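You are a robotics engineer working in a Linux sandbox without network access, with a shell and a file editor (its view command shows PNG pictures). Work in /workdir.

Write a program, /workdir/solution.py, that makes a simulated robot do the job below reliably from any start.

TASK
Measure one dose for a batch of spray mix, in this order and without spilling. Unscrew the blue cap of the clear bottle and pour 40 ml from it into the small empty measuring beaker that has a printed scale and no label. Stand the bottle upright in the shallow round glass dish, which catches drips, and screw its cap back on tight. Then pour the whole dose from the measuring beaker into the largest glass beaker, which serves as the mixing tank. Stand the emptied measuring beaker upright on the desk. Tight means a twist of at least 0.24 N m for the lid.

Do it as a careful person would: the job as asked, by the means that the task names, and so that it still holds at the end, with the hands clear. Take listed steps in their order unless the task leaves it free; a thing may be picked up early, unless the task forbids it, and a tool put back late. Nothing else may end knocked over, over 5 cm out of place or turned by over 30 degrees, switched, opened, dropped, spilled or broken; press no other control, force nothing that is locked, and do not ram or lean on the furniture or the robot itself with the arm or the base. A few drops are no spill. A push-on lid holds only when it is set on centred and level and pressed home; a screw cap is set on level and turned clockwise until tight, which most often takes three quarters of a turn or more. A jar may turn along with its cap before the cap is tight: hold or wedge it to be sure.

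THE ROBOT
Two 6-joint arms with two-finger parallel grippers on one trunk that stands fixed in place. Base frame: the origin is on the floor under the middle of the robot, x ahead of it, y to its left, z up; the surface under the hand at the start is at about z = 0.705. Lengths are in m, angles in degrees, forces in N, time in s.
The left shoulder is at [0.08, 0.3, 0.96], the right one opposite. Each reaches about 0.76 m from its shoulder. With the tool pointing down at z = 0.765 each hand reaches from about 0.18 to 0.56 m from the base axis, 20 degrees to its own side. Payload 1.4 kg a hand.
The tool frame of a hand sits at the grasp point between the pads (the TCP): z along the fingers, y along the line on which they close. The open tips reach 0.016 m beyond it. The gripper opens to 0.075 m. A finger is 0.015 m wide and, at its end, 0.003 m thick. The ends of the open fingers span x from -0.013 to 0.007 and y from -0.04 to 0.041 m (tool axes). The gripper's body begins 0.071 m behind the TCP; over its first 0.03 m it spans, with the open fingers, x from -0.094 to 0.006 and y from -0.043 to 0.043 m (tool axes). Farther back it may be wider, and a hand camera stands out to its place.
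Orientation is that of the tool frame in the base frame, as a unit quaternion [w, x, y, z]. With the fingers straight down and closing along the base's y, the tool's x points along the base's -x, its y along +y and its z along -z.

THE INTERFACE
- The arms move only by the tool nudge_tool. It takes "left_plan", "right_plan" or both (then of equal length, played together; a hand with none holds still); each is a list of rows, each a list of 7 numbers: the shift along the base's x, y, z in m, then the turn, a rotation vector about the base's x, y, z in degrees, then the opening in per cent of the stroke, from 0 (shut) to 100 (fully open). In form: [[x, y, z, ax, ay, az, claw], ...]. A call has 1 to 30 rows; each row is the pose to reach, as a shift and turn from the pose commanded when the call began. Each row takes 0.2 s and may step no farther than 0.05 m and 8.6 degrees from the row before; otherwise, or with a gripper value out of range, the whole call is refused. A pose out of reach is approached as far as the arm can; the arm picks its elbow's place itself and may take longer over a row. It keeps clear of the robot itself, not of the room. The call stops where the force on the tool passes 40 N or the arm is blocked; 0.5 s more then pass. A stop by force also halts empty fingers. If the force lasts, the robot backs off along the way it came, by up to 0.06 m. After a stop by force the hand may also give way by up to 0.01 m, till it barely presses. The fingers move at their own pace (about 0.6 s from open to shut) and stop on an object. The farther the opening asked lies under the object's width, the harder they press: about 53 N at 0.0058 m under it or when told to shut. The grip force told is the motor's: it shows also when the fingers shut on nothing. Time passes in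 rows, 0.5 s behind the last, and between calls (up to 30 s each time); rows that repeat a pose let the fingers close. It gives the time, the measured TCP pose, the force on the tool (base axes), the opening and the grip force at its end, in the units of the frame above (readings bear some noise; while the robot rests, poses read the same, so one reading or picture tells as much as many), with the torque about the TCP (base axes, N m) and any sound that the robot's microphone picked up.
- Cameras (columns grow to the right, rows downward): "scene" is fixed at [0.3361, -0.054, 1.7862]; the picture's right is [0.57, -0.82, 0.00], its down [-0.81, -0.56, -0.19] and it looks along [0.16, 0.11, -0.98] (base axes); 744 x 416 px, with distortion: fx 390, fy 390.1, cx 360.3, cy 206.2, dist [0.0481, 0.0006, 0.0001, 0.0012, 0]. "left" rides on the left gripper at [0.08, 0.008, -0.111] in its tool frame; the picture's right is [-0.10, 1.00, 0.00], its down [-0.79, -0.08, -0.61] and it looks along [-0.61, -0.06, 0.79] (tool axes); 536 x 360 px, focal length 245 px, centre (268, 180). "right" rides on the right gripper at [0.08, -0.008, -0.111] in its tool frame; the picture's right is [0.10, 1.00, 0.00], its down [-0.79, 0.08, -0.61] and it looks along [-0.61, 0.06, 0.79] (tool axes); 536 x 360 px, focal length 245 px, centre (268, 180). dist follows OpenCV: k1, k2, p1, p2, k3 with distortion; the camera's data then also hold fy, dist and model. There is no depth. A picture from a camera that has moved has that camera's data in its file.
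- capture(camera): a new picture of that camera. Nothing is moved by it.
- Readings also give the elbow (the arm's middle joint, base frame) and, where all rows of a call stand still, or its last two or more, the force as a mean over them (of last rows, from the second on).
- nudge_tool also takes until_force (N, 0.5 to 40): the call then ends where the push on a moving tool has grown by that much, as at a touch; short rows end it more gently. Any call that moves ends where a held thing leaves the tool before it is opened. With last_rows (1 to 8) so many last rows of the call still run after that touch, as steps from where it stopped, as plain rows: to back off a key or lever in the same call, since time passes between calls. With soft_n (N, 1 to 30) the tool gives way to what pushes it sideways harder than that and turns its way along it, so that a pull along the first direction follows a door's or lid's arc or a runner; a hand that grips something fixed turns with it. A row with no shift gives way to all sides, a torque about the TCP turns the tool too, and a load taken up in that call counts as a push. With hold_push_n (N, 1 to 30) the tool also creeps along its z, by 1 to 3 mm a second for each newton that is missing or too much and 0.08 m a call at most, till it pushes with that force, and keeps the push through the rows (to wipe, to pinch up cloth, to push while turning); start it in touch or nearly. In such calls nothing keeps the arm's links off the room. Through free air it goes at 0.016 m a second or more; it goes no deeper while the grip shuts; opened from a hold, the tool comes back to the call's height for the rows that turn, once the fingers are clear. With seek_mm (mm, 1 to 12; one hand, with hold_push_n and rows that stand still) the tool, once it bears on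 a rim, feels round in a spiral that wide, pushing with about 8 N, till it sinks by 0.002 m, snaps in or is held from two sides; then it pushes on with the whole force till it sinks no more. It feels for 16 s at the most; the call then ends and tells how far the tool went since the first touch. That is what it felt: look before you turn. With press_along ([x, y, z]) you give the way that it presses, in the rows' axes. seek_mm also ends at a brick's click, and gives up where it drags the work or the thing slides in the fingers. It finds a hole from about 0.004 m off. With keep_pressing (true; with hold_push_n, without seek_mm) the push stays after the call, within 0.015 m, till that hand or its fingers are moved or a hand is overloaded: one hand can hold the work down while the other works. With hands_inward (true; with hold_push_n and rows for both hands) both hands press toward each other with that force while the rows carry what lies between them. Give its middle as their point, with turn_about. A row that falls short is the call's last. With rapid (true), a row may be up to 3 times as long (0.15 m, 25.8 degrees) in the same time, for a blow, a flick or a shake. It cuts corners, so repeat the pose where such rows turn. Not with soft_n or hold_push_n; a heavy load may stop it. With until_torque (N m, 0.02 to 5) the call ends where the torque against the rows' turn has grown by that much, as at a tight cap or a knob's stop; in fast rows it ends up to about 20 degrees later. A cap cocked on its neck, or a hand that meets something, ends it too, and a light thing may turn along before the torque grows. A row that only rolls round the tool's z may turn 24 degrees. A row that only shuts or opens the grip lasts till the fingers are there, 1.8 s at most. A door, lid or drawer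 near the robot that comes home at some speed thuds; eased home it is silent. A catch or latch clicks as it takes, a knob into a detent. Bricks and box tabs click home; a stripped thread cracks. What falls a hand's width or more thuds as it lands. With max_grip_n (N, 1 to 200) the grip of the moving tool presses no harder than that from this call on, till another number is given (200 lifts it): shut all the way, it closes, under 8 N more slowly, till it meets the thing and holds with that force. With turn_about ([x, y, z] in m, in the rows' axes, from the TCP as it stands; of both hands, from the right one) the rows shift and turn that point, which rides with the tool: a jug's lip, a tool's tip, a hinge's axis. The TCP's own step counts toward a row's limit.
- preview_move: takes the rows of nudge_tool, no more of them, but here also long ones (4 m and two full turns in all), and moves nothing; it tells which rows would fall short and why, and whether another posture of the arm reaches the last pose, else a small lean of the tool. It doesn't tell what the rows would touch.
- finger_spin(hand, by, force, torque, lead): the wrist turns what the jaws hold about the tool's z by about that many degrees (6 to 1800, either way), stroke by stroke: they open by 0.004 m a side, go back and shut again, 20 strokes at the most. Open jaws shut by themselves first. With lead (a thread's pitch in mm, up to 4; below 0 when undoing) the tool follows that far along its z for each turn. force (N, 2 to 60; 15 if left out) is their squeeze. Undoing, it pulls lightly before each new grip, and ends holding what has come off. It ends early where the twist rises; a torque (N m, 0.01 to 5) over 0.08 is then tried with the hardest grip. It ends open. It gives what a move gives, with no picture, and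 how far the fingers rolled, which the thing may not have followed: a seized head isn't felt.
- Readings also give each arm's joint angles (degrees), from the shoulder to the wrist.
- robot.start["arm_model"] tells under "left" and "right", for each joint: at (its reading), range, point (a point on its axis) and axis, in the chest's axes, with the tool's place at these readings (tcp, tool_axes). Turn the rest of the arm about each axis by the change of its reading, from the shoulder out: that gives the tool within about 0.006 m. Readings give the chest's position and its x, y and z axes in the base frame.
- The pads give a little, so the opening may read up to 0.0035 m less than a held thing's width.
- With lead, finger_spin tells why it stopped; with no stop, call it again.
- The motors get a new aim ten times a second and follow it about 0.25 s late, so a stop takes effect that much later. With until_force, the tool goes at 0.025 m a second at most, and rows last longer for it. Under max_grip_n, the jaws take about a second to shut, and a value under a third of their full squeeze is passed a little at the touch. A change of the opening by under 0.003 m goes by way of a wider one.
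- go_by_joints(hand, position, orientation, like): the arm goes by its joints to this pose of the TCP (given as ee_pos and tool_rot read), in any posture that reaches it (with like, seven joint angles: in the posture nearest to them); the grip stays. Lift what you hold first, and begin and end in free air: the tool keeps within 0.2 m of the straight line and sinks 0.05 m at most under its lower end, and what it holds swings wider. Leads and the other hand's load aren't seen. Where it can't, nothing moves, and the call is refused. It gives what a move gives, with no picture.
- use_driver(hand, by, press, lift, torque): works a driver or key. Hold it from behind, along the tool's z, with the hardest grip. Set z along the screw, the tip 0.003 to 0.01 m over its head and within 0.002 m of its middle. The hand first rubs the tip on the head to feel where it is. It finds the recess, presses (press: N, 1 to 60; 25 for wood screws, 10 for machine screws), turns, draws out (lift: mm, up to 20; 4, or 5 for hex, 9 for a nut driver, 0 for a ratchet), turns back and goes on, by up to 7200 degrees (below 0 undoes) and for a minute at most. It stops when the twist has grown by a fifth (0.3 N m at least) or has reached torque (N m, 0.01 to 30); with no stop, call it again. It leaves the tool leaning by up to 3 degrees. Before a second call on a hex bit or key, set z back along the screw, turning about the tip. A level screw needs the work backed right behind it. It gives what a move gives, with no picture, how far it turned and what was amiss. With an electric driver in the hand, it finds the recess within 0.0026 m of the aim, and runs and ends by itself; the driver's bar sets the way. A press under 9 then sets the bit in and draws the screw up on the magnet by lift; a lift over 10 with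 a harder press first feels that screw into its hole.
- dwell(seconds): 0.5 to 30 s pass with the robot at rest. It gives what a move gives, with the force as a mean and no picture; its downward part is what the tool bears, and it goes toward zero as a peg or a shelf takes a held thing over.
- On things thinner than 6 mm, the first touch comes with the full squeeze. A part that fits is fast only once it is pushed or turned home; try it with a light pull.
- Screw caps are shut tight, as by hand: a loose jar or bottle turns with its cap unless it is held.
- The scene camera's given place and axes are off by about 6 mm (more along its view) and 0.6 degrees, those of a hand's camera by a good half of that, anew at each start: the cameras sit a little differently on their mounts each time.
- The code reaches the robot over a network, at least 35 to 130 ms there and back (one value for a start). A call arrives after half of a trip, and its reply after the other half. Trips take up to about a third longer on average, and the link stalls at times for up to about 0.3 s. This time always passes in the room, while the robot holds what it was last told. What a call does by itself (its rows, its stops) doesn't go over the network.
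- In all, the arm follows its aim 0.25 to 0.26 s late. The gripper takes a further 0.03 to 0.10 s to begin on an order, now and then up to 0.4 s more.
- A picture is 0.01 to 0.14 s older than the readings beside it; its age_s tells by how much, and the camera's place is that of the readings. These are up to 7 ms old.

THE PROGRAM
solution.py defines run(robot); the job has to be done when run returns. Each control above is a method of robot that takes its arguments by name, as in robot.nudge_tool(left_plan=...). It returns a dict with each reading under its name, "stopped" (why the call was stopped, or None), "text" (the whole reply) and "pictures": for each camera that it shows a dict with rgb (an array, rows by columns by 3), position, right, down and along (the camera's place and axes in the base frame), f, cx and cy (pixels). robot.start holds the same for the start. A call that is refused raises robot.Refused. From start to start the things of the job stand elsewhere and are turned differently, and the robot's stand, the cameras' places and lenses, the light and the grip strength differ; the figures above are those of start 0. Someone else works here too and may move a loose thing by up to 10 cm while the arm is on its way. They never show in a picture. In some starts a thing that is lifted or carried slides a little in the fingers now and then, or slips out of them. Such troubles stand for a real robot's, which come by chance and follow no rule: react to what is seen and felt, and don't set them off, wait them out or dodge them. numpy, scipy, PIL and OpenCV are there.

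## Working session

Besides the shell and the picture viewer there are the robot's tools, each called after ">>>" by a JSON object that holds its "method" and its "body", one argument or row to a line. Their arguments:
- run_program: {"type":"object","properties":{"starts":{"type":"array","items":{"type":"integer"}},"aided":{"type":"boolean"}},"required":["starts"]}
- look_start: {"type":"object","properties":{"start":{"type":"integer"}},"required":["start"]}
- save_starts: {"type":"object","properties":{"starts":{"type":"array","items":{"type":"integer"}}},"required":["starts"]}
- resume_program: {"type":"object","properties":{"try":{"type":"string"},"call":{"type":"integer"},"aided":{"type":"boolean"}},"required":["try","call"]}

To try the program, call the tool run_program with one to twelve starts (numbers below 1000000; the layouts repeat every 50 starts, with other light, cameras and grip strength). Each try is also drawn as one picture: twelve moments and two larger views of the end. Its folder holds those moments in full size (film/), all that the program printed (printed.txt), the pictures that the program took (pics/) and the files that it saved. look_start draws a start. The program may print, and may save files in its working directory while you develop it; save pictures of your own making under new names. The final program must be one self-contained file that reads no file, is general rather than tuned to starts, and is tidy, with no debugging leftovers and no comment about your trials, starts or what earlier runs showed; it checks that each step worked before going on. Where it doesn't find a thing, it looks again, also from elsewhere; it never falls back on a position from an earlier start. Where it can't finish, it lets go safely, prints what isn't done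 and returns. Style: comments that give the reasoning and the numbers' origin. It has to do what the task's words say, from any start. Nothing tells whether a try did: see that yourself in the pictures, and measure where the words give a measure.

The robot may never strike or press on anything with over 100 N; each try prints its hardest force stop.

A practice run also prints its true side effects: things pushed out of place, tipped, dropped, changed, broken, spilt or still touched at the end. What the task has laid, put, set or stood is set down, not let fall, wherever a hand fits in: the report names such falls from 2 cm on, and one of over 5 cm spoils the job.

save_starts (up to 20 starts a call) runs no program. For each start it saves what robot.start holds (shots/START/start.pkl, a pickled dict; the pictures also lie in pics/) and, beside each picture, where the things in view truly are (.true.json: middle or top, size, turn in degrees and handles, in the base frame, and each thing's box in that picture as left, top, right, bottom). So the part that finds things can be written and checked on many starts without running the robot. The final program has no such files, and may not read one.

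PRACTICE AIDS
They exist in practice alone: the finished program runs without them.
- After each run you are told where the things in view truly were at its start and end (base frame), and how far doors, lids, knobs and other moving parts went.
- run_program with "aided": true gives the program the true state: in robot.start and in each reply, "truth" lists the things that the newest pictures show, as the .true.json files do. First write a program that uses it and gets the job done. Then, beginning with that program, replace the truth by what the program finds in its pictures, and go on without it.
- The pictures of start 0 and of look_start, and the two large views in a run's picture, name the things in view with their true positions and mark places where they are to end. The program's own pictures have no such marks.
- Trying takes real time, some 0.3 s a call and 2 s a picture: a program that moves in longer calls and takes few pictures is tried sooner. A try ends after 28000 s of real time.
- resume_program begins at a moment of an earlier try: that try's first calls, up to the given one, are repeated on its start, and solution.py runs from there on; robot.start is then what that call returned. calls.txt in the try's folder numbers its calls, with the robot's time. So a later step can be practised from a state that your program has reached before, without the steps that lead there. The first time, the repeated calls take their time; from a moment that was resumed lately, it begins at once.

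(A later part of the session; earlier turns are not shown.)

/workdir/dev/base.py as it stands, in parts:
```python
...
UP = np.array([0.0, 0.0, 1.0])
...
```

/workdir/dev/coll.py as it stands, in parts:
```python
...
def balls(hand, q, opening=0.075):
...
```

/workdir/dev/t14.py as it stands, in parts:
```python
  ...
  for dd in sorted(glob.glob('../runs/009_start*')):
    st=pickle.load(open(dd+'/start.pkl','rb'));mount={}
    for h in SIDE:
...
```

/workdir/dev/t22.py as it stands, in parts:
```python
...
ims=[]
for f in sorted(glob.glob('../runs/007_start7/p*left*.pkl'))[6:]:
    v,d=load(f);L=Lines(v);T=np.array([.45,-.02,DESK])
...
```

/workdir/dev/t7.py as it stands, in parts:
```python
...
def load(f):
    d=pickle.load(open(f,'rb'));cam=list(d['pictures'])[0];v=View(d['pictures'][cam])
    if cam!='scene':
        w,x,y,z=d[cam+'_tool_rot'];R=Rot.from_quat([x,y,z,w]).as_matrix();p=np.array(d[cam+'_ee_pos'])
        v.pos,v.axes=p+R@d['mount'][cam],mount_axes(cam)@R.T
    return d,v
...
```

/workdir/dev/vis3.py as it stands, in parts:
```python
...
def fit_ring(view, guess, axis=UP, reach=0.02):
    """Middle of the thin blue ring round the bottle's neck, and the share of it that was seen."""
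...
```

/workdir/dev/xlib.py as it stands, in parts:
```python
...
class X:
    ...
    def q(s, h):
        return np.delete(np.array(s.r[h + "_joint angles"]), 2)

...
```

View /workdir/pics/z.png

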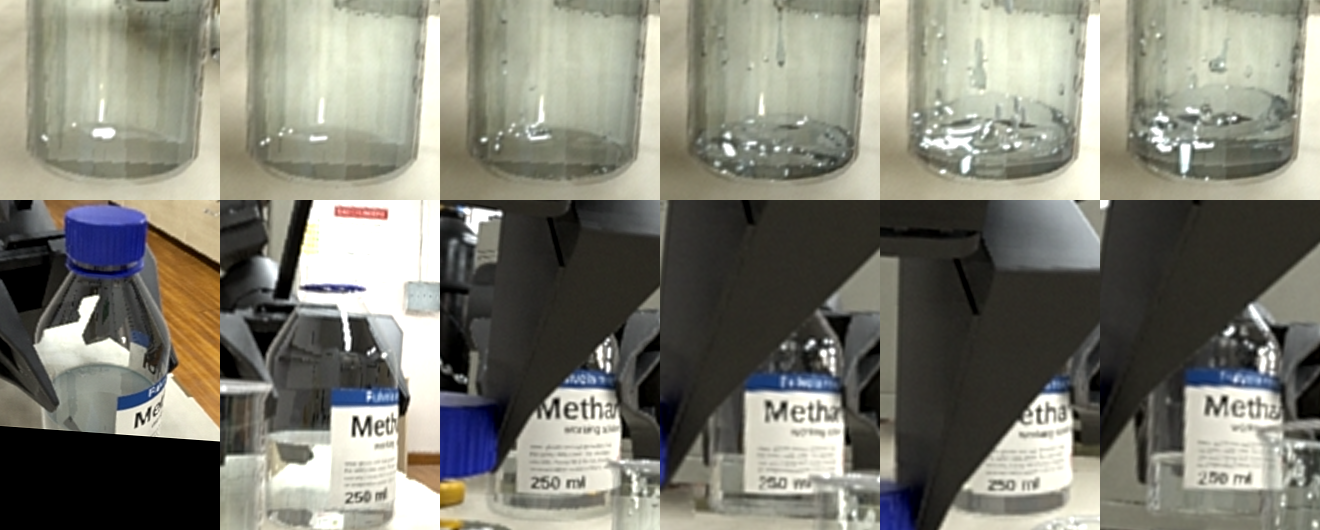

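```bash
cd /workdir
cd dev; cat > t28.py <<'EOF'
from t14 import *
np.set_printoptions(precision=1,suppress=True,linewidth=200)
for dd in sorted(glob.glob('../runs/009_start*')):
    last={}
    for f in sorted(glob.glob(dd+'/p*.pkl')):
        d=pickle.load(open(f,'rb'))
        for n,t in d['T'].items():
            if 'centre' not in t: continue
            c=np.array(t['centre'])
            if n in last and np.linalg.norm(c-last[n])>.004: print(dd[-2:],f[-20:],d['time'],n,last[n]*1000,(c-last[n])*1000)
            last[n]=c
def tp(d,h):
    w,x,y,z=d[h+'_tool_rot'];return np.array(d[h+'_ee_pos']),Rot.from_quat([x,y,z,w]).as_matrix()
R8='../runs/008_start7/'
v,d=load(R8+'p068_right_open.pkl');p,R=tp(d,'right');rt=(fit_ring(v,np.array([.381,-.156,.822]))[0]-p)@R;at=UP@R
for f in sorted(glob.glob('../runs/007_start7/p0[789]*left*.pkl'))[:7]:
    v,d=load(f);p,R=tp(d,'right');g=p+R@rt;r=fit_ring(v,g,R@at);b=d['T']['working methanol bottle']
    print(f[-22:],None if r is None else ((r[0]-g)*1000,round(r[1],2)),'tilt read %.1f'%np.degrees(np.arccos((R@at)[2])),{k:x for k,x in b.items() if k not in('name','size')})
EOF
python t28.py; tail -15 ../runs/008_start7/calls.txt | cut -c1-200; cat e8.py | head -40
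```

```text
52 2/p006_right_cap.pkl 5.3 sample vial [660. 130. 725.] [  0. -40.   0.]
52 /p009_right_dish.pkl 9.9 sample vial [660.  90. 725.] [  0. -20.   0.]
52 /p011_left_small.pkl 11.4 sample vial [660.  70. 725.] [ 0. 20.  0.]
55 5/p006_right_cap.pkl 5.1 sample vial [710. 130. 725.] [  0. -40.   0.]
55 /p009_right_dish.pkl 10.8 sample vial [710.  90. 725.] [ 0. 40.  0.]
55 /p011_left_small.pkl 12.3 sample vial [710. 130. 725.] [  0. -40.   0.]
58 8/p006_right_cap.pkl 5.9 sample vial [610. 140. 725.] [ 0. 40.  0.]
58 /p009_right_dish.pkl 11.7 sample vial [610. 180. 725.] [  0. -40.   0.]
58 /p011_left_small.pkl 13.3 sample vial [610. 140. 725.] [ 0. 40.  0.]
59 9/p006_right_cap.pkl 5.2 sample vial [710.  80. 725.] [   0. -100.    0.]
59 /p007_left_large.pkl 5.2 sample vial [710. -20. 725.] [  0. 100.   0.]
59 /p009_right_dish.pkl 10.0 sample vial [710.  80. 725.] [   0. -100.    0.]
62 /p009_right_dish.pkl 11.6 sample vial [710. 130. 725.] [  0. -40.   0.]
62 /p011_left_small.pkl 13.1 sample vial [710.  90. 725.] [ 0. 40.  0.]
64 4/p006_right_cap.pkl 5.7 sample vial [610.  80. 725.] [ 0. 20.  0.]
64 /p011_left_small.pkl 13.6 sample vial [610. 100. 725.] [ 0. 20.  0.]
65 5/p006_right_cap.pkl 5.5 sample vial [660.  80. 725.] [ 0. 40.  0.]
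65 /p009_right_dish.pkl 11.3 sample vial [660. 120. 725.] [  0. -80.   0.]
65 /p011_left_small.pkl 12.7 sample vial [660.  40. 725.] [ 0. 40.  0.]
67 7/p006_right_cap.pkl 5.4 sample vial [660. 140. 725.] [ 0. 60.  0.]
68 8/p006_right_cap.pkl 5.7 sample vial [660.  80. 725.] [  0. -40.   0.]
68 /p009_right_dish.pkl 12.4 sample vial [660.  40. 725.] [ 0. 80.  0.]
69 9/p006_right_cap.pkl 5.3 sample vial [660. 130. 725.] [   0. -100.    0.]
69 /p009_right_dish.pkl 11.3 sample vial [660.  30. 725.] [  0. 100.   0.]
69 /p011_left_small.pkl 12.8 sample vial [660. 130. 725.] [ 0. 20.  0.]
art7/p075_left_t85.pkl (array([ 0.9, -0.8, -8.8]), 1.0) tilt read 85.1 {'centre': [0.501, -0.076, 0.799], 'yaw': -133.0, 'tilt': 84, 'foot_top_z': [0.752, 0.847]}
art7/p078_left_t87.pkl (array([ 1.1, -1.1, -8.4]), 0.98) tilt read 87.2 {'centre': [0.5, -0.076, 0.8], 'yaw': -134.0, 'tilt': 86, 'foot_top_z': [0.755, 0.845]}
art7/p081_left_t88.pkl (array([ 1. , -0.2, -8.6]), 0.94) tilt read 88.1 {'centre': [0.5, -0.075, 0.802], 'yaw': -134.0, 'tilt': 87, 'foot_top_z': [0.758, 0.846]}
art7/p084_left_t89.pkl (array([ 1.1, -1.6, -8.5]), 0.92) tilt read 89.2 {'centre': [0.502, -0.075, 0.804], 'yaw': -135.0, 'tilt': 88, 'foot_top_z': [0.762, 0.847]}
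art7/p087_left_t90.pkl (array([ 1. , -0.8, -8.5]), 0.96) tilt read 90.1 {'centre': [0.501, -0.075, 0.805], 'yaw': -135.0, 'tilt': 89, 'foot_top_z': [0.764, 0.847]}
art7/p090_left_t91.pkl (array([ 1.2, -0.9, -8.7]), 0.94) tilt read 91.2 {'centre': [0.5, -0.075, 0.806], 'yaw': -135.0, 'tilt': 91, 'foot_top_z': [0.765, 0.848]}
art7/p093_left_t92.pkl (array([ 1.6, -0.7, -8.5]), 0.96) tilt read 92.2 {'centre': [0.499, -0.074, 0.807], 'yaw': -136.0, 'tilt': 91, 'foot_top_z': [0.764, 0.85]}
139 147.9 s nudge_tool
140 148.6 s nudge_tool
141 149.8 s nudge_tool
142 152.0 s nudge_tool
143 152.1 s capture
144 153.2 s nudge_tool
145 155.4 s nudge_tool
146 156.2 s nudge_tool
147 157.3 s nudge_tool
148 159.5 s nudge_tool
149 159.6 s capture
150 160.4 s nudge_tool
151 162.6 s nudge_tool
152 163.4 s nudge_tool
153 164.5 s nudge_tool


def run(robot):
    x = X(robot)
    quiet = lambda *a, **k: None
    x.show = quiet

    def both(goal):
        qs = {h: (ik(h, *x.aim[h]), ik(h, *goal[h])) for h in goal}
        n = 2
        while True:
            P = {h: [fk(h, a + (b - a) * k / n)[:2] for k in range(n + 1)] for h, (a, b) in qs.items()}
            if all(np.linalg.norm(v[k][0] - v[k - 1][0]) < 0.045 and np.linalg.norm(rotvec(v[k][1] @ v[k - 1][1].T)) < 8.3 for v in P.values() for k in range(1, n + 1)):
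                break
            n += 1
        for i in range(1, n + 1, 30):
            kw = {h + "_plan": [[*map(float, p - x.aim[h][0]), *map(float, rotvec(R @ x.aim[h][1].T)), 100.0] for p, R in P[h][i:i + 30]] for h in goal}
            x.call("nudge_tool", **kw)
            for h in goal:
                x.aim[h] = P[h][i:i + 30][-1]

    def pic(cam, tag):
        import io, contextlib
        with contextlib.redirect_stdout(io.StringIO()):
            x.pic(cam, tag)
    pickle.dump(robot.start, open("start.pkl", "wb"))
    both({h: (np.array([0.19, -0.40 * s, 0.93]), tool_frame(-35 * s, 0)) for h, s in SIDE.items()})
    for c in ("scene", "left", "right"):
        pic(c, "aside")
    T = {k: np.array(x.T[n]["centre"]) for k, n in NAMES.items() if n in x.T}
    if len(T) < 5:
        print("missing", set(NAMES) - set(T))
        return
    rad = lambda h, p: np.degrees(np.arctan2(p[1] + 0.3 * SIDE[h], p[0] - 0.06))
    fw = lambda a: turn(UP, a) @ [1, 0, 0]

    def best(h, cands):
        return max(cands, key=lambda c: min(margin(ik(h, *c)), 20))
    hr = rad("right", T["lid"])
    gr = best("right", [(T["lid"] - 0.02 * fw(hr + d) + [0, 0, 0.06], tool_frame(hr + d, 58, True)) for d in (70, 60, 50, 40, 30)])
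```

```bash
mkdir -p /workdir/src && cd /workdir/src && cat > p1_geometry.py <<'EOF'
"""Measure 40 ml from the bottle into the measuring beaker, recap the bottle in the dish, tip the dose into the tank.

The right hand holds the bottle throughout. The left hand unscrews the cap, keeps it while its camera
watches the pour, screws it on again and then empties the measuring beaker. The cap needs both hands and
the dish usually lies beyond the left one, so the bottle is slid over in its dish for capping and slid back.

The pose readings are off by millimetres and degrees, but a hand's camera is fixed to its fingers, so every
fine step is aimed by that hand's own camera from close by. Lengths are in m and angles in degrees.
"""
import itertools

import cv2
import numpy as np
from scipy.ndimage import map_coordinates
from scipy.optimize import least_squares, minimize
from scipy.spatial.transform import Rotation

# ---------------------------------------------------------------------------------------------- geometry

DESK = 0.705
UP = np.array([0.0, 0.0, 1.0])
SIDE = {"left": -1.0, "right": 1.0}


def unit(v):
    return v / (np.linalg.norm(v) + 1e-12)


def flat(v):
    return np.array([v[0], v[1], 0.0])


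def on_desk(p):
    return np.array([p[0], p[1], DESK])


def apart(a, b):
    """Distance seen from above."""
    return float(np.hypot(a[0] - b[0], a[1] - b[1]))


def toward(azimuth):
    return np.array([np.cos(np.radians(azimuth)), np.sin(np.radians(azimuth)), 0.0])


def azimuth_of(v):
    return float(np.degrees(np.arctan2(v[1], v[0])))


def from_rotvec(v):
    return cv2.Rodrigues(np.radians(np.asarray(v, float)))[0]


def rotvec(R):
    return np.degrees(Rotation.from_matrix(R).as_rotvec())


def turn(axis, angle):
    return from_rotvec(np.asarray(axis, float) * angle)


def angle_between(a, b):
    return float(np.degrees(np.arccos(np.clip(unit(a) @ unit(b), -1, 1))))


def swing(a, b):
    """The smallest rotation that takes direction a to direction b."""
    return turn(unit(np.cross(a, b)), angle_between(a, b))


def circle(centre, axis, radius, count=48):
    a = unit(np.cross(axis, [0.3, 0.9, 0.1]))
    t = np.linspace(0, 2 * np.pi, count, endpoint=False)[:, None]
    return centre + radius * (np.cos(t) * a + np.sin(t) * np.cross(axis, a))


# ------------------------------------------------------------------------------------------ arm and room

# Link lengths and joint ranges are those of robot.start["arm_model"], which is the same for every stand.
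LEVEL_TOOL = np.array([[0.0, 0.0, 1.0], [0.0, 1.0, 0.0], [-1.0, 0.0, 0.0]])
UPPER_ARM, FOREARM, WRIST = 0.264, np.hypot(0.245, 0.06), 0.074
FOREARM_BEND = np.degrees(np.arctan2(0.06, 0.245))
WRIST_TO_TCP = np.array([0.044, 0.0, 0.1663])
# The elbow is straight at 14 degrees; its lower limit here leaves some reach for making up for sag.
JOINT_LOW = np.array([-148.0, -88.0, 20.0, -88.0, 2.0, -118.0])
JOINT_HIGH = np.array([173.0, 118.0, 175.0, 88.0, 178.0, 118.0])
STROKE = 0.075


def arm_base(hand):
    return np.array([0.06, -0.3 * SIDE[hand], 0.96])


def bearing(hand, p):
    return azimuth_of(p - arm_base(hand))


def tool_frame(heading, lean, camera_up=False):
    """The fingers point along the heading, lean from straight down and close horizontally."""
    R = turn(UP, heading) @ turn([0, 1, 0], 90 - lean) @ LEVEL_TOOL
    return R @ np.diag([-1.0, -1.0, 1.0]) if camera_up else R


def joints_for(hand, p, R):
    """The six joint angles for a tool pose, or None beyond the arm's length."""
    side = SIDE[hand]
    wrist = p - R @ WRIST_TO_TCP - arm_base(hand)
    yaw = azimuth_of(wrist)
    M = turn(UP, -yaw) @ R @ LEVEL_TOOL.T
    pitch = (np.degrees(np.arctan2(-M[2, 0], M[0, 0])) + 135) % 360 - 45
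    out = np.hypot(wrist[0], wrist[1]) - 0.02 - WRIST * np.sin(np.radians(pitch))
    up = wrist[2] - WRIST * np.cos(np.radians(pitch))
    cosine = (out ** 2 + up ** 2 - UPPER_ARM ** 2 - FOREARM ** 2) / (2 * UPPER_ARM * FOREARM)
    if abs(cosine) > 1:
        return None
    bend = np.arccos(cosine)
    shoulder = np.degrees(np.arctan2(out, up) - np.arctan2(FOREARM * np.sin(bend), UPPER_ARM + FOREARM * cosine))
    elbow = np.degrees(bend) + FOREARM_BEND
    sway, roll = np.degrees([np.arcsin(np.clip(M[1, 0], -1, 1)), np.arctan2(-M[1, 2], M[1, 1])])
    return np.array([side * yaw, shoulder, elbow, pitch - shoulder - elbow, 90 - side * sway, side * roll])


def arm_points(hand, q):
    """The elbow, the forearm's crook and the two wrist joints."""
    outward = toward(SIDE[hand] * q[0])
    angles = np.radians([q[1], q[1] + q[2] - 90, q[1] + q[2], q[1] + q[2] + q[3]])[:, None]
    links = np.array([[UPPER_ARM], [0.06], [0.245], [WRIST]]) * (np.sin(angles) * outward + np.cos(angles) * UP)
    return arm_base(hand) + 0.02 * outward + np.cumsum(links, 0)


def pose_for(hand, q):
    side = SIDE[hand]
    R = (turn(UP, side * q[0]) @ turn([0, 1, 0], q[1] + q[2] + q[3] - 90) @ turn(UP, side * (90 - q[4]))
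         @ turn([1, 0, 0], side * q[5]) @ LEVEL_TOOL)
    return arm_points(hand, q)[3] + R @ WRIST_TO_TCP, R


# The gripper as balls (x, y, z, radius in the tool frame), after the given spans of fingers, body and camera.
FINGER_BALLS = np.array([(-0.003, 0.002, 0.010, 0.007), (-0.008, 0.004, -0.010, 0.010), (-0.005, 0.009, -0.030, 0.011),
                         (-0.025, 0.007, -0.030, 0.010), (-0.008, 0.016, -0.055, 0.014), (-0.040, 0.014, -0.055, 0.014)])
BODY_BALLS = np.array([(x, y, -0.083, 0.012) for x in (-0.006, -0.03, -0.058, -0.082) for y in (-0.031, -0.01, 0.01, 0.031)]
                      + [(-0.044, 0, z, 0.034) for z in (-0.11, -0.138, -0.166)])
CAMERA_BALLS = np.array([(0.086, 0.008, -0.119, 0.021), (0.055, 0.008, -0.125, 0.01), (0.03, 0.008, -0.13, 0.01)])
LINK_RADIUS = 0.047


def placed(balls, p, R):
    return np.c_[p + balls[:, :3] @ R.T, balls[:, 3]]


def arm_balls(hand, q, p, R, opening):
    finger = FINGER_BALLS + [0, opening / 2, 0, 0]
    gripper = np.vstack([finger, finger * [1, -1, 1, 1], BODY_BALLS, CAMERA_BALLS * [1, -SIDE[hand], 1, 1]])
    elbow, crook, first, second = arm_points(hand, q)
    links = np.vstack([elbow, crook + np.linspace(0, 1, 7)[:, None] * (first - crook), (first + second) / 2])
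    return np.vstack([placed(gripper, p, R), np.c_[links, np.full(len(links), LINK_RADIUS)]])


def gap_to_balls(a, b):
    return float((np.linalg.norm(a[:, None, :3] - b[:, :3], axis=2) - a[:, None, 3] - b[:, 3]).min())


def gap_to_posts(balls, posts):
    """Posts are upright cylinders on the desk: rows of x, y, radius and the height of the top."""
    side = np.linalg.norm(balls[:, None, :2] - posts[:, :2], axis=2) - posts[:, 2]
    over = balls[:, None, 2] - posts[:, 3]
    distance = np.where((side > 0) & (over > 0), np.hypot(side, over), np.maximum(side, over))
    return float((distance - balls[:, None, 3]).min())


def roomiest(options, room, enough=0.03, least=0.004):
    """Of (dislike, option) pairs the one whose room, counted up to enough, most exceeds its dislike (both in m)."""
    best, best_value = None, -np.inf
    for dislike, option in sorted(options, key=lambda pair: pair[0]):
        if enough - dislike <= best_value:
            break
        gap = min(room(option), enough)
        if gap >= least and gap - dislike > best_value:
            best, best_value = option, gap - dislike
    return best

EOF
cat > p2_vision.py <<'EOF'

# ------------------------------------------------------------------------------------------------ vision

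class View:
    """A picture with its camera."""

    def __init__(self, picture, position=None, axes=None):
        self.rgb = np.asarray(picture["rgb"]).astype(np.float32)
        self.position = np.array(picture["position"], float) if position is None else position
        self.axes = square_up([picture["right"], picture["down"], picture["along"]]) if axes is None else axes
        self.f = float(picture["f"])
        self.K = np.array([[self.f, 0, picture["cx"]], [0, picture.get("fy", self.f), picture["cy"]], [0, 0, 1.0]])
        self.dist = np.array(picture.get("dist", np.zeros(5)), float)

    def pixels(self, points):
        c = (np.asarray(points, float) - self.position) @ self.axes.T
        x, y = (c[..., k] / np.maximum(c[..., 2], 1e-3) for k in (0, 1))
        k1, k2, p1, p2, k3 = self.dist
        r2 = np.minimum(x * x + y * y, 4.0)
        grow = 1 + r2 * (k1 + r2 * (k2 + r2 * k3))
        x, y = x * grow + 2 * p1 * x * y + p2 * (r2 + 2 * x * x), y * grow + p1 * (r2 + 2 * y * y) + 2 * p2 * x * y
        return np.stack([x * self.K[0, 0] + self.K[0, 2], y * self.K[1, 1] + self.K[1, 2]], -1) - 0.5

    def ray(self, pixel):
        x, y = cv2.undistortPoints(np.array([[pixel]], float) + 0.5, self.K, self.dist)[0, 0]
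        return unit(np.array([x, y, 1.0]) @ self.axes)

    def at_height(self, pixel, z):
        ray = self.ray(pixel)
        return self.position + ray * (z - self.position[2]) / min(ray[2], -1e-3)

    def scale(self, point):
        """Pixels per metre at this point."""
        return self.f / max((point - self.position) @ self.axes[2], 0.03)

    def circle(self, centre, axis, radius, count=48):
        """The pixels of a circle and their outward normals."""
        px = self.pixels(circle(centre, axis, radius, count))
        along = np.roll(px, -1, 0) - np.roll(px, 1, 0)
        normal = np.c_[along[:, 1], -along[:, 0]] / (np.linalg.norm(along, axis=1, keepdims=True) + 1e-9)
        return px, normal * np.sign(((px - px.mean(0)) * normal).sum())


def square_up(axes):
    u, _, vt = np.linalg.svd(np.array(axes, float))
    return u @ vt


def sample(image, px):
    return map_coordinates(image, [px[..., 1], px[..., 0]], order=1)


def grid(reach, step):
    return np.mgrid[-reach:reach + step / 2:step, -reach:reach + step / 2:step].reshape(2, -1).T


def leaning(angles):
    """The upright direction, turned about x and y."""
    return from_rotvec([angles[0], angles[1], 0]) @ UP


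# The hand cameras as given: place and axes in the tool frame, and the lens.
CAMERA_PLACE = {hand: np.array([0.08, -0.008 * side, -0.111]) for hand, side in SIDE.items()}
CAMERA_AXES = {hand: square_up([(0.098 * side, 0.995, 0), (-0.787, 0.078 * side, -0.612), (-0.609, 0.060 * side, 0.791)])
               for hand, side in SIDE.items()}
HAND_FOCAL, HAND_CENTRE = 244.7, np.array([268.0, 180.0])
# The two open finger tips in the right hand's picture: where they lie, and their outlines from there (pixels).
TIP_PIXELS = np.array([(200.0, 147.0), (334.0, 157.0)])
TIP_OUTLINES = np.array([
    [(-27.3, 26), (-15.7, 14), (-6.3, 3), (-3.8, 0), (-1.8, -3.3), (2.2, -3.3), (3.9, 0), (4.7, 12), (3.4, 26)],
    [(-7.7, 26), (-7.4, 14), (-4.7, 3), (-3.8, 0), (-2.0, -3.3), (1.9, -3.3), (3.9, 0), (9.6, 8), (22.8, 26)]])
TIP_MIDDLE, TIP_SPAN = np.array([0.0052, 0.0, 0.0118]), 0.078


def camera_place(hand, pictures):
    """Where the camera really sits on the tool, from where it sees its own open finger tips.

    Pictures with different backgrounds are summed, as only the dark fingers stay put in them.
    """
    slopes = []
    for picture in pictures:
        grey = np.log(np.asarray(picture["rgb"], np.float32).max(2) + 12)
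        slopes.append(np.gradient(cv2.GaussianBlur(grey[:, ::-1] if hand == "left" else grey, (0, 0), 0.8)))
    tips = []
    for corners, tip in zip(TIP_OUTLINES, TIP_PIXELS):
        sides = [(a, b - a, np.ceil(np.linalg.norm(b - a))) for a, b in zip(corners[:-1], corners[1:])]
        points = np.array([a + d * t / n for a, d, n in sides for t in np.arange(0.5, n)])
        normals = np.array([unit(np.array([d[1], -d[0]])) for _, d, n in sides for _ in range(int(n))])
        for reach, step in ((24, 1.0), (1, 0.1)):
            tries = tip + grid(reach, step)
            at = tries[:, None] + points
            rise = np.array([sample(gx, at) * normals[:, 0] + sample(gy, at) * normals[:, 1] for gy, gx in slopes])
            tip = tries[np.tanh(rise / 0.25).sum((0, 2)).argmax()]
        tips.append(tip + 0.5 - HAND_CENTRE)
    tips = np.array(tips[::-1]) * [-1, 1] if hand == "left" else np.array(tips)
    rays = np.c_[tips / HAND_FOCAL, [1, 1]] @ CAMERA_AXES[hand]
    rays /= np.hypot(rays[:, 0], rays[:, 2])[:, None]
    seen = rays * TIP_SPAN / (rays[1, 1] - rays[0, 1])
    if np.linalg.norm((seen[1] - seen[0])[[0, 2]]) > 0.002:  # not a mirrored pair, so not the fingers
        return CAMERA_PLACE[hand]
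    return TIP_MIDDLE - seen.mean(0)


def in_plain_view(hand, p, R, points):
    """Whether the hand's camera shows these points well inside its picture and beside its half-shut fingers."""
    c = ((points - p) @ R - CAMERA_PLACE[hand]) @ CAMERA_AXES[hand].T
    u, v = HAND_FOCAL * c[:, :2].T / np.maximum(c[:, 2], 1e-3)
    beside_fingers = (v < -50) | (np.abs(u) > 55 + 0.85 * (v + 32))
    return bool(np.all((np.abs(u) < 240) & (np.abs(v) < 155) & beside_fingers))


# Clear glass shows only as lines: a beaker's rim is bluer than what lies behind it, the edges of the dish
# are dark, and a wall or a liquid's surface is a step to darker. The sizes are those of the glassware as
# these lines show it: circles as (radius, height, look), the wall as (radius, from, to), the foot's radius.
BLUE_LINE, DARK_LINE, STEP = 0, 1, 2
OUTLINES = {
    "beaker": dict(circles=[(0.0260, 0.0705, BLUE_LINE)], wall=(0.0250, 0.008, 0.062), foot=0.0232),
    "tank": dict(circles=[(0.0465, 0.1240, BLUE_LINE)], wall=(0.0450, 0.008, 0.115), foot=0.0442),
    "dish": dict(circles=[(0.0355, 0.0020, DARK_LINE), (0.0432, 0.0135, DARK_LINE)]),
    "bottle": dict(circles=[(0.0330, 0.072, STEP), (0.0312, 0.039, STEP)]),
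}


def outline(view, name, foot, axis=UP):
    """Pixels, outward normals and looks of the lines that a glass thing shows to this camera."""
    shape = OUTLINES[name]
    to_camera = view.position - foot
    front = to_camera - (to_camera @ axis) * axis
    span = np.linalg.norm(front)
    front, side = unit(front), np.cross(axis, unit(front))
    parts = []

    def add(angles, radius, heights, look, upright=False):
        out = np.cos(angles)[:, None] * front + np.sin(angles)[:, None] * side
        points = foot + radius * out + np.multiply.outer(heights + 0 * angles, axis)
        parts.append((points, axis + 0 * out if upright else np.cross(axis, out), out, np.full(len(angles), look)))
    for radius, height, look in shape["circles"]:
        add(np.linspace(0, 2 * np.pi, 56, endpoint=False), radius, height, look)
    if "wall" in shape and span > 1.5 * shape["wall"][0]:
        radius, low, high = shape["wall"]
        count = int(np.clip(40 * span / np.linalg.norm(to_camera), 2, 20))  # the steeper the view, the shorter
        for sign in (-1, 1):
            add(np.full(count, sign * np.arccos(radius / span)), radius, np.linspace(low, high, count), STEP, True)
        add(np.linspace(-1.1, 1.1, 22), shape["foot"], 0.0008, STEP)
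    points, tangents, outward, looks = (np.concatenate(part) for part in zip(*parts))
    px = view.pixels(points)
    along = view.pixels(points + 1e-4 * tangents) - px
    normal = np.c_[along[:, 1], -along[:, 0]] / (np.linalg.norm(along, axis=1, keepdims=True) + 1e-12)
    normal *= np.where(((view.pixels(points + 1e-4 * outward) - px) * normal).sum(1) < 0, -1, 1)[:, None]
    return px, normal, looks


def tint(rgb):
    """How blue each pixel is, whatever its brightness."""
    log = np.log(rgb + 12)
    return log[..., 2] - 0.5 * (log[..., 0] + log[..., 1])


class Lines:
    """Finds glassware by how strongly a picture shows each of its lines, from -1 to 1."""
    PAD = 140

    def __init__(self, view):
        def slope(image, dx, dy):
            return cv2.Sobel(image, cv2.CV_32F, dx, dy, ksize=1 if 2 in (dx, dy) else 3)

        def bend(image):
            return [slope(image, 2, 0), slope(image, 1, 1) / 4, slope(image, 0, 2)]
        # Logarithms make it independent of the light; each divisor is the contrast of a faint line of its kind.
        red, blue = (cv2.GaussianBlur(np.log(view.rgb[..., k] + 12), (0, 0), 0.9) for k in (0, 2))
        bluish = cv2.GaussianBlur(tint(view.rgb), (0, 0), 1.1)
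        self.fields = {BLUE_LINE: bend(-bluish / 0.008), DARK_LINE: bend(blue / 0.06),
                       STEP: [slope(red, 1, 0) / 0.16, slope(red, 0, 1) / 0.16]}
        self.view, self.maps = view, {}

    @staticmethod
    def response(look, field, nx, ny):
        """Contrast across the expected line counts, contrast along it speaks for something else."""
        if look == STEP:
            across, along = field[0] * nx + field[1] * ny, field[0] * ny - field[1] * nx
        else:
            across = field[0] * nx * nx + 2 * field[1] * nx * ny + field[2] * ny * ny
            along = field[0] + field[2] - across
        return across / (1 + np.abs(across) + np.abs(along) * (4 if look == DARK_LINE else 2))

    def score(self, name, foot, axis=UP):
        px, normal, looks = outline(self.view, name, foot, axis)
        total = 0.0
        for look in np.unique(looks):
            field = [sample(image, px[looks == look]) for image in self.fields[look]]
            total += self.response(look, field, *normal[looks == look].T).sum()
        return total / len(px)

    def best_shift(self, name, foot, reach):
        """The best score as the outline is shifted by up to reach pixels, and the foot that goes with it."""
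        view = self.view
        px, normal, looks = outline(view, name, foot)
        height, width = view.rgb.shape[:2]
        total = np.zeros((2 * reach + 1,) * 2, np.float32)
        ways = np.round(np.arctan2(normal[:, 1], normal[:, 0]) * 8 / np.pi).astype(int) % np.where(looks == STEP, 16, 8)
        for (u, v), way, look in zip(np.round(px).astype(int).tolist(), ways.tolist(), looks.tolist()):
            if -reach < u < width + reach and -reach < v < height + reach:
                if (way, look) not in self.maps:
                    nx, ny = toward(22.5 * way)[:2].astype(np.float32)
                    self.maps[way, look] = np.pad(self.response(look, self.fields[look], nx, ny), self.PAD)
                u, v = u + self.PAD - reach, v + self.PAD - reach
                total += self.maps[way, look][v:v + 2 * reach + 1, u:u + 2 * reach + 1]
        v, u = np.unravel_index(total.argmax(), total.shape)
        rim = foot + UP * OUTLINES[name]["circles"][0][1]
        ray = view.ray(view.pixels(rim) + [u - reach, v - reach])
        return total[v, u] / len(px), foot + view.position + ray * np.linalg.norm(rim - view.position) - rim

    def search(self, name, places, step):
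        """Scores and feet near the places, which lie step apart, the best first."""
        found = [self.best_shift(name, foot, int(np.clip(0.7 * step * self.view.scale(foot), 6, 60))) for foot in places]
        return sorted(found, key=lambda pair: -pair[0])

    def refine(self, name, foot):
        """Score, foot and axis of the best fit nearby. The dish is too low to show its axis."""
        height = OUTLINES[name]["circles"][0][1]
        rim = foot + height * UP
        sight = rim - self.view.position
        across = unit(np.cross(sight, [0.3, 0.2, 0.93]))
        # Each unknown moves the outline by about a pixel.
        basis = np.array([across, np.cross(unit(sight), across), sight / 0.05]) / self.view.scale(rim)

        def pose(v):
            axis = leaning(2 * v[3:]) if len(v) > 3 else UP
            return rim + v[:3] @ basis - height * axis, axis
        v = np.zeros(3 if name == "dish" else 5)
        for step in (1.5, 0.6):
            options = dict(initial_simplex=np.vstack([v, v + step * np.eye(len(v))]), xatol=0.05, fatol=5e-4)
            v = minimize(lambda w: 0.0012 * (w[3:] ** 2).sum() - self.score(name, *pose(w)), v,
                         method="Nelder-Mead", options=options).x
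        return (self.score(name, *pose(v)), *pose(v))

    def find(self, name, near, radius):
        """The best fit within the radius. The desk may seem a centimetre off, as the camera's place is."""
        places = [near + [x, y, z] for x, y in grid(radius, 0.02) for z in (-0.01, 0.01) if np.hypot(x, y) < radius + 0.01]
        return self.refine(name, self.search(name, places, 0.02)[0][1])

    def bottle_axis(self, neck):
        """The direction from the bottle's foot to its neck, which shows how far the camera's reading leans."""
        def value(angles):
            return self.score("bottle", neck - RING_HEIGHT * leaning(angles), leaning(angles)) - 0.0003 * (angles @ angles)
        angles = np.zeros(2)
        for reach, step in ((7, 1.0), (0.75, 0.25)):
            angles = max(angles + grid(reach, step), key=value)
        return leaning(angles)


# The bottle's neck bears a thin blue ring, by which it is aimed at. Heights are from the bottle's foot.
RING_RADIUS, RING_HEIGHT, MOUTH_HEIGHT, MOUTH_RADIUS = 0.0152, 0.1165, 0.133, 0.013
CAP_RADIUS = 0.017
CAP_TIGHT, CAP_LOOSE = 0.0115, 0.0155  # the cap's middle over the ring, screwed home and just resting
CAP_ALONE = [(0.016, 0.008), (CAP_RADIUS, 0.007), (CAP_RADIUS, -0.008)]  # radius and height from its middle
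CAP_WITH_RING = CAP_ALONE + [(0.0165, -0.0125)]


def blueness(rgb):
    return (rgb[..., 2] - np.maximum(rgb[..., 0], rgb[..., 1])) / (rgb[..., 2] + 25.0)


def blue_excess(rgb):
    return rgb[..., 2] - 0.5 * (rgb[..., 0] + rgb[..., 1])


def outside_hull(corners, points):
    """How far each point lies outside the convex hull of the corners."""
    hull = corners[cv2.convexHull(corners.astype(np.float32), returnPoints=False)[:, 0]]
    edge = np.roll(hull, -1, 0) - hull
    normal = np.c_[edge[:, 1], -edge[:, 0]] / (np.linalg.norm(edge, axis=1, keepdims=True) + 1e-9)
    normal *= -np.sign(((hull.mean(0) - hull) * normal).sum())
    return (points @ normal.T - (hull * normal).sum(1)).max(1)


def blue_blobs(view, z):
    """Round blue patches that have the cap's size if they lie at this height: (place, mask), the likeliest first."""
    mask = (blueness(view.rgb) > 0.25).astype(np.uint8)
    _, labels, stats, middles = cv2.connectedComponentsWithStats(cv2.morphologyEx(mask, cv2.MORPH_OPEN, np.ones((5, 5))))
    blobs = []
    for label in np.flatnonzero(stats[1:, 4] > 40) + 1:
        place, (_, _, width, height, area) = view.at_height(middles[label], z), stats[label]
        size = np.sqrt(area / np.pi) / view.scale(place) / CAP_RADIUS
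        if 0.65 < size < 1.6 and area > 0.55 * max(width, height) ** 2 * 0.7:
            blobs.append((abs(np.log(size)), place, labels == label))
    return [blob[1:] for blob in sorted(blobs, key=lambda blob: blob[0])]


def cap_edge(view, blob, margin):
    """Points on the convex outline of a blue patch and of blue within margin pixels of it, to a part of a pixel."""
    close = cv2.distanceTransform((~blob).astype(np.uint8), cv2.DIST_L2, 3) < margin
    mask = ((blueness(view.rgb) > 0.25) & close).astype(np.uint8)
    contours = cv2.findContours(mask, cv2.RETR_EXTERNAL, cv2.CHAIN_APPROX_NONE)[0]
    edge = np.vstack([contour[:, 0] for contour in contours if len(contour) > 15]).astype(float)
    edge = edge[outside_hull(edge, edge) > -1.2]
    normal = np.array([outside_hull(edge, edge + d) - outside_hull(edge, edge - d) for d in 3 * np.eye(2)]).T
    normal /= np.linalg.norm(normal, axis=1, keepdims=True) + 1e-9
    steps = np.arange(-2.0, 3.6, 0.25)
    profile = sample(blue_excess(view.rgb), edge[:, None] + steps[:, None] * normal[:, None])
    inner, outer = profile[:, :5].max(1), profile[:, -3:].mean(1)
    share = np.clip((profile - outer[:, None]) / np.maximum(inner - outer, 1)[:, None], 0, 1)
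    offset = steps[0] + 0.25 * (np.maximum.accumulate(share[:, ::-1], 1).sum(1) - 0.5)
    inside = np.all((edge > 4) & (edge < np.array(mask.shape[::-1]) - 5), axis=1)
    return (edge + offset[:, None] * normal)[inside & (inner - outer > 15)]


def fit_cap(view, near, radius, shape, axis=UP):
    """The middle of the cap if it shows within the radius, from its outline; its size gives its range."""
    mask = cv2.morphologyEx((blueness(view.rgb) > 0.25).astype(np.uint8), cv2.MORPH_OPEN, np.ones((5, 5)))
    _, labels, stats, middles = cv2.connectedComponentsWithStats(mask)
    fits = []
    for label in np.flatnonzero(stats[1:, 4] > 150) + 1:
        size = np.sqrt(stats[label, 4] / np.pi)
        ray = view.ray(middles[label])
        middle = view.position + ray * view.f * CAP_RADIUS / size / (ray @ view.axes[2])
        if apart(middle, near) > radius + 0.05 or abs(middle[2] - near[2]) > 0.06:
            continue
        edge = cap_edge(view, labels == label, 0.45 * size if shape is CAP_WITH_RING else 2)
        if len(edge) < 30:
            continue

        def miss(centre):
            return outside_hull(view.pixels(np.vstack([circle(centre + z * axis, axis, r) for r, z in shape])), edge)
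        for slack in (3.0, 0.7):
            middle = least_squares(miss, middle, loss="cauchy", f_scale=slack, x_scale=0.001).x
        error = np.median(np.abs(miss(middle)))
        if error < 0.03 * size and apart(middle, near) < radius and abs(middle[2] - near[2]) < 0.03:
            fits.append((error / size, middle))
    return min(fits, key=lambda fit: fit[0])[1] if fits else None


def fit_ring(view, near, radius, axis=UP, under_cap=False):
    """The middle of the neck's ring if it shows within the radius. Under the cap only its near side shows."""
    blue = np.clip(blue_excess(view.rgb), 0, None) * (blueness(view.rgb) > 0.08)
    scale = view.scale(near)
    width = max(3.5, 0.0032 * scale)
    offsets = circle(np.zeros(3), axis, 1.0)
    shown = offsets @ unit(flat(view.position - near)) > (-0.3 if under_cap else -2)
    # A thin line, unlike the cap or the label, is bluer than what lies on both sides of it.
    px, normal = (part[shown] for part in view.circle(near, axis, RING_RADIUS))
    smooth = cv2.GaussianBlur(blue, (0, 0), 0.25 * width)
    shifts = grid(int(radius * scale), max(1, int(0.35 * width)))
    line = [sample(smooth, shifts[:, None] + px + k * width * normal) for k in (-1, 0, 1)]
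    shift = shifts[np.tanh((line[1] - np.maximum(line[0], line[2])).clip(0) / 15).sum(1).argmax()]
    middle = view.position + view.ray(view.pixels(near) + shift) * np.linalg.norm(near - view.position)
    steps = np.linspace(-width, width, 21)
    for _ in range(5):
        px, normal = view.circle(middle, axis, RING_RADIUS)
        profile = sample(blue, px[:, None] + steps[:, None] * normal[:, None])
        peak = profile.max(1)
        seen = shown & (peak > 14) & (np.maximum(profile[:, 0], profile[:, -1]) < 0.7 * peak)
        if seen.sum() < 12:
            return None
        weight = np.clip(profile - 0.2 * peak[:, None], 0, None)[seen]
        target = px[seen] + normal[seen] * (weight @ steps / weight.sum(1))[:, None]

        def miss(centre, start=middle):
            across = ((view.pixels(circle(centre, axis, RING_RADIUS))[seen] - target) * normal[seen]).sum(1)
            return np.r_[across, (centre - start) / 0.01]
        fit = least_squares(miss, middle, loss="cauchy", f_scale=0.115 * width, x_scale=0.001)
        middle = fit.x
    share = np.sum(np.abs(fit.fun[:-3]) < 0.25 * width) / shown.sum()
    return middle if share > 0.45 and np.linalg.norm(middle - near) < radius + 0.01 else None


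def snap(image, px, normal, ridge):
    """Moves points along their normals onto the nearest ridge or rise of the image; gives them with weights."""
    steps = np.arange(-2.0, 2.1, 0.25)

    def at(offset):
        return sample(image, px[:, None] + (steps + offset)[:, None] * normal[:, None])
    strength = at(0) - 0.5 * (at(2.5) + at(-2.5)) if ridge else at(1) - at(-1)
    peak = strength.max(1)
    weight = np.clip(strength - 0.6 * peak[:, None], 1e-9, None)
    found = (strength[:, 0] < peak) & (strength[:, -1] < peak)
    trust = np.clip(peak / max(np.percentile(peak, 70), 1e-6), 0, 1) * found
    return px + normal * (weight @ steps / weight.sum(1))[:, None], normal, trust


class Gauge:
    """Reads how much liquid is in the measuring beaker, through a camera that stays where it saw it empty."""
    RIM_RADIUS, RIM_HEIGHT = OUTLINES["beaker"]["circles"][0][:2]
    SURFACE_RADIUS = 0.0235
    FLOOR_DEPTH = 0.0685  # under the rim
    ML_PER_M = 1e6 * np.pi * 0.0240 ** 2  # the beaker's bore

    def __init__(self, view, foot, axis):
        self.view = view
        self.pose = np.r_[foot + self.RIM_HEIGHT * axis, np.degrees([-axis[1], axis[0]])]
        bluish = cv2.GaussianBlur(tint(view.rgb), (0, 0), 0.7)
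        for _ in range(3):
            self.rim_edge = snap(bluish, *self.circle(self.pose), ridge=True)
            self.pose = self.fit(self.pose)
        self.empty = None
        self.zero(view)

    @property
    def rim(self):
        return self.pose[:3]

    @property
    def axis(self):
        return leaning(self.pose[3:])

    def zero(self, view):
        self.empty = cv2.GaussianBlur(np.log(view.rgb[..., 0] + 12), (0, 0), 0.6)

    def circle(self, pose, depth=None):
        axis = leaning(pose[3:5])
        if depth is None:
            return self.view.circle(pose[:3], axis, self.RIM_RADIUS, 72)
        return self.view.circle(pose[:3] - depth * axis, axis, self.SURFACE_RADIUS, 72)

    def fit(self, start, surface_edge=None):
        """The rim's middle, the two angles of the axis and, given the surface's edge, its depth."""
        def miss(pose):
            pairs = [(self.circle(pose)[0], self.rim_edge)]
            if surface_edge is not None:
                pairs.append((self.circle(pose, pose[5])[0], surface_edge))
            across = [((px - target) * normal).sum(1) * trust for px, (target, normal, trust) in pairs]
            return np.concatenate(across + [0.3 * (pose[3:5] - start[3:5])])
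        return least_squares(miss, start, loss="cauchy", f_scale=0.4, x_scale=[1e-3, 1e-3, 1e-3, 1, 1, 1e-3][:len(start)]).x

    def read(self, view):
        """The volume in ml, and how clearly the surface shows (0 to 1)."""
        red = cv2.GaussianBlur(np.log(view.rgb[..., 0] + 12), (0, 0), 0.6)
        change = red - self.empty
        change -= np.median(change)
        # Against the empty beaker the surface is darker inside its edge than outside, calm or rippled.
        depths = np.arange(0.02, self.FLOOR_DEPTH, 0.0004)
        px, normal = (np.array(part) for part in zip(*(self.circle(self.pose, depth) for depth in depths)))
        rise = sample(change, px + 1.5 * normal) - sample(change, px - 1.0 * normal)
        scores = np.tanh(rise / 0.1).mean(1)
        depth, clearness = depths[scores.argmax()], float(scores.max())
        if clearness < 0.2:
            return 0.0, clearness
        pose = np.r_[self.pose, depth]
        for _ in range(3):
            pose = self.fit(pose, snap(change, *self.circle(pose, pose[5]), ridge=False))
        if abs(pose[5] - depth) < 0.002:
            depth = pose[5]
        return (self.FLOOR_DEPTH - depth) * self.ML_PER_M, clearness

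EOF
cat > ../dev/u.py <<'EOF'
import sys,pickle,glob,time
for _f in ('p1_geometry','p2_vision'): exec(compile(open('/workdir/src/%s.py'%_f).read(),_f,'exec'))
np.set_printoptions(precision=1,suppress=True,linewidth=200)
N=dict(beaker="one hundred millilitre beaker", dish="petri dish", tank="large beaker",bottle="working methanol bottle",cap="lid")
def tp(d,h):
    w,x,y,z=d[h+'_tool_rot'];return np.array(d[h+'_ee_pos']),Rotation.from_quat([x,y,z,w]).as_matrix()
def load(f,mount=None):
    if not f.endswith('.pkl'): f=glob.glob(f+'*.pkl')[0]
    d=pickle.load(open(f,'rb'));cam=list(d['pictures'])[0]
    if cam=='scene': return View(d['pictures'][cam]),d
    p,R=tp(d,cam);return View(d['pictures'][cam],p+R@(mount or d['mount'])[cam],CAMERA_AXES[cam]@R.T),d
def true(d,k): return np.array(d['T'][N[k]]['centre'])
def look_at(v,c,size=(240,330),scale=0.00033):
    a=unit(c-v.position);r=unit(np.cross(a,UP));u=np.cross(r,a)
    X,Y=np.meshgrid(np.arange(size[0])-size[0]/2,size[1]/2-np.arange(size[1]))
    px=v.pixels(c+scale*(X[...,None]*r+Y[...,None]*u)).astype(np.float32)
    return cv2.remap(v.rgb,px[...,0],px[...,1],cv2.INTER_CUBIC).clip(0,255).astype(np.uint8)[...,::-1].copy()
def sheet(ims,cols):
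    while len(ims)%cols: ims.append(ims[0]*0)
    cv2.imwrite('/workdir/pics/z.png',np.vstack([np.hstack(ims[i:i+cols]) for i in range(0,len(ims),cols)]))
EOF
cat > ../dev/u1.py <<'EOF'
from u import *
f1=lambda v: None if v is None else np.round(v*1000,1)
for dd in sorted(glob.glob('../runs/009_start*')):
    st=pickle.load(open(dd+'/start.pkl','rb'));t0=time.time()
    mount={h:camera_place(h,[st['pictures'][h],pickle.load(open(glob.glob(dd+f'/p00*_{h}_aside.pkl')[0],'rb'))['pictures'][h]]) for h in SIDE}
    o=[]
    for k,tag in (('beaker','small'),('tank','large'),('dish','dish')):
        v,d=load(glob.glob(dd+f'/p*_{tag}.pkl')[0],mount);T=on_desk(true(d,k));t0=time.time();s,ft,ax=Lines(v).find(k,T,.04);o.append('%s %.2f %s %.1fs'%(k[0],s,np.round((ft-T)*1000),time.time()-t0))
    v,d=load(dd+'/p006',mount);c=fit_cap(v,true(d,'cap'),.12,CAP_WITH_RING);t0=time.time();ax=Lines(v).bottle_axis(c-CAP_TIGHT*UP)
    o.append('cap %s ax %s %.1fs'%(f1(c-true(d,'cap')),np.degrees(ax[:2]),time.time()-t0))
    v,d=load(dd+'/p002');b=blue_blobs(v,.837);o.append('scene '+str([np.round((p-true(d,'cap'))[:2]*1000).tolist() for p,_ in b]))
    print(dd[-2:],*o)
R7='../runs/007_start7/';R8='../runs/008_start7/'
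for t in ('p021','p026','p029','p038','p047','p056','p066','p096','p099','p101'):
    v,d=load(R8+t);p,R=tp(d,'left');g=true(d,'bottle')+[0,0,.05];t0=time.time()
    r=fit_ring(v,g+[0,0,.003],.012,UP,True);r2=fit_ring(v,g,.012);c=fit_cap(v,true(d,'cap'),.03,CAP_ALONE)
    print(t,'near-half',f1(None if r is None else r-g),'in tool',f1(None if r is None else (r-p)@R),'full',f1(None if r2 is None else r2-g),'cap',f1(None if c is None else c-true(d,'cap')),'%.1fs'%(time.time()-t0))
v,d=load(R7+'p075');s,ft,ax=Lines(v).find('beaker',np.array([.45,-.02,DESK]),.02);G=Gauge(v,ft,ax);print(s,np.degrees(ax[:2]),G.pose*[1000,1000,1000,1,1])
for f in sorted(glob.glob(R7+'p*left*.pkl'))[8:21]:
    v,d=load(f);t0=time.time();print(f[-17:-4],d['time'],'%.1f ml %.2f'%G.read(v),'%.2fs'%(time.time()-t0))
EOF
cd ../dev; python u1.py
```

```text
52 b 0.57 [ 1. -3.  7.] 0.1s t 0.65 [-5. -1. -3.] 0.1s d 0.52 [ 0. -0.  4.] 0.1s cap [ 2.  -2.8  2. ] ax [ 1.7 -4.2] 0.1s scene [[13.0, 1.0]]
55 b 0.45 [-4. -1.  6.] 0.1s t 0.66 [ 6. -3. 13.] 0.1s d 0.55 [ -6.  -4. -13.] 0.1s cap [-3.1  3.1 -4.4] ax [-1.5  0. ] 0.1s scene [[-3.0, 2.0]]
58 b 0.33 [ 36. -46.   3.] 0.1s t 0.61 [ -2. -11.   4.] 0.1s d 0.49 [12. -7. 11.] 0.1s cap [5.9 1.4 2.5] ax [-2.7 -2.7] 0.1s scene [[-7.0, -6.0]]
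59 b 0.57 [-7.  3. -5.] 0.1s t 0.63 [-2. -6.  9.] 0.1s d 0.52 [-1.  4.  0.] 0.1s cap [ 0.2  4.8 -0.8] ax [ 0.2 -1.2] 0.1s scene [[-11.0, 6.0]]
62 b 0.52 [ -0. -10.  18.] 0.1s t 0.59 [11. 11. 12.] 0.1s d 0.48 [ -2.  -0. -10.] 0.1s cap [-7.3 -4.8 -5.9] ax [ 0.  -0.2] 0.1s scene [[11.0, 5.0], [329.0, 1108.0]]
64 b 0.53 [ 0. -4.  4.] 0.1s t 0.61 [-12.  15. -16.] 0.1s d 0.48 [ 2. -0. -1.] 0.1s cap [ 0.6 -4.5 -0.7] ax [-0.5 -1.2] 0.1s scene [[-12.0, 6.0]]
65 b 0.52 [-4. -1.  6.] 0.1s t 0.63 [-0.  3.  1.] 0.1s d 0.46 [-3. 11. -7.] 0.1s cap [ 2.5  8.7 -3.2] ax [ 0.5 -0.5] 0.1s scene [[-11.0, 6.0]]
67 b 0.51 [ 2. -5.  9.] 0.1s t 0.57 [ -8.  17. -10.] 0.2s d 0.49 [ 7. -2.  3.] 0.1s cap [-4.4  4.9  1.3] ax [-5. -2.] 0.1s scene [[-11.0, -3.0]]
68 b 0.56 [ 0. -3.  9.] 0.1s t 0.62 [-1.  6. -1.] 0.1s d 0.55 [ -8. -15.  -8.] 0.1s cap [-4.6 -3.7 -3.6] ax [0. 1.] 0.1s scene [[16.0, 6.0]]
69 b 0.35 [-5. 14. -1.] 0.1s t 0.34 [ -7. -15. -13.] 0.1s d 0.53 [ 0. 11. -6.] 0.1s cap [ 1.9  7.1 -5.1] ax [ 0.5 -1. ] 0.1s scene [[-6.0, 5.0]]
p021 near-half [ -1.7 -10.3  -0.9] in tool [ 1.7  3.4 55.9] full [ -1.7 -10.3  -0.9] cap [-0.4 -6.2  1.3] 0.1s
p026 near-half [ -2.2 -12.2  -0.5] in tool [ 6.5 -0.7 19.8] full [ -2.2 -12.2  -0.5] cap [-0.7 -9.   1.2] 0.1s
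p029 near-half [ 4.  -5.9  2.8] in tool [ 9.1 -0.1 15.7] full [ 4.  -5.9  2.8] cap [ 2.3 -6.   2.9] 0.1s
p038 near-half [ 3.2 -4.3  3.7] in tool [10.4 -0.1 12.2] full [ 3.2 -4.3  3.7] cap None 0.1s
p047 near-half [ 3.3 -3.1  3.6] in tool [12.3 -0.1 11.9] full [ 3.3 -3.1  3.6] cap [ 1.9 -3.4  3.5] 0.1s
p056 near-half [ 2.8 -4.4  3. ] in tool [12.3 -0.1 12.8] full [ 2.8 -4.4  3. ] cap [ 0.9 -3.8  3.9] 0.1s
p066 near-half [ 1.7 -0.9  5.8] in tool [26.6  0.2 27.7] full [ 2.4 -1.9  5.1] cap [ 0.5 -2.6  5.8] 0.1s
p096 near-half [1.8 1.6 5.3] in tool [31.2  2.5 21.9] full [0.9 2.9 6.2] cap [  6.9 -15.3   0.4] 0.1s
p099 near-half [2.2 0.5 4.5] in tool [27.2  2.5 16.8] full [1.1 2.  5.5] cap [ 1.3 -2.9  3.8] 0.1s
p101 near-half [2.8 0.4 4. ] in tool [25.2  3.1 12.4] full [1.6 1.9 4.9] cap [  7.7 -14.7   0.2] 0.1s
0.5461714988981533 [-3.  -3.7] [ 458.7 -130.4  764.6    3.7   -4.1]
p078_left_t87 83.9 82.0 ml 0.20 0.07s
p081_left_t88 85.8 0.0 ml 0.17 0.02s
p084_left_t89 87.8 0.0 ml 0.20 0.02s
p087_left_t90 89.8 0.0 ml 0.18 0.02s
p090_left_t91 91.7 0.0 ml 0.20 0.02s
p093_left_t92 93.7 81.4 ml 0.23 0.07s
/p096_left_dw 96.0 4.5 ml 0.31 0.10s
/p099_left_dw 98.2 5.7 ml 0.38 0.06s
/p102_left_dw 100.5 81.9 ml 0.22 0.10s
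105_left_back 101.5 8.9 ml 0.25 0.08s
107_left_back 102.3 7.4 ml 0.28 0.10s
9_left_calm15 105.6 6.7 ml 0.30 0.10s
1_left_calm15 106.9 8.9 ml 0.31 0.09s
```

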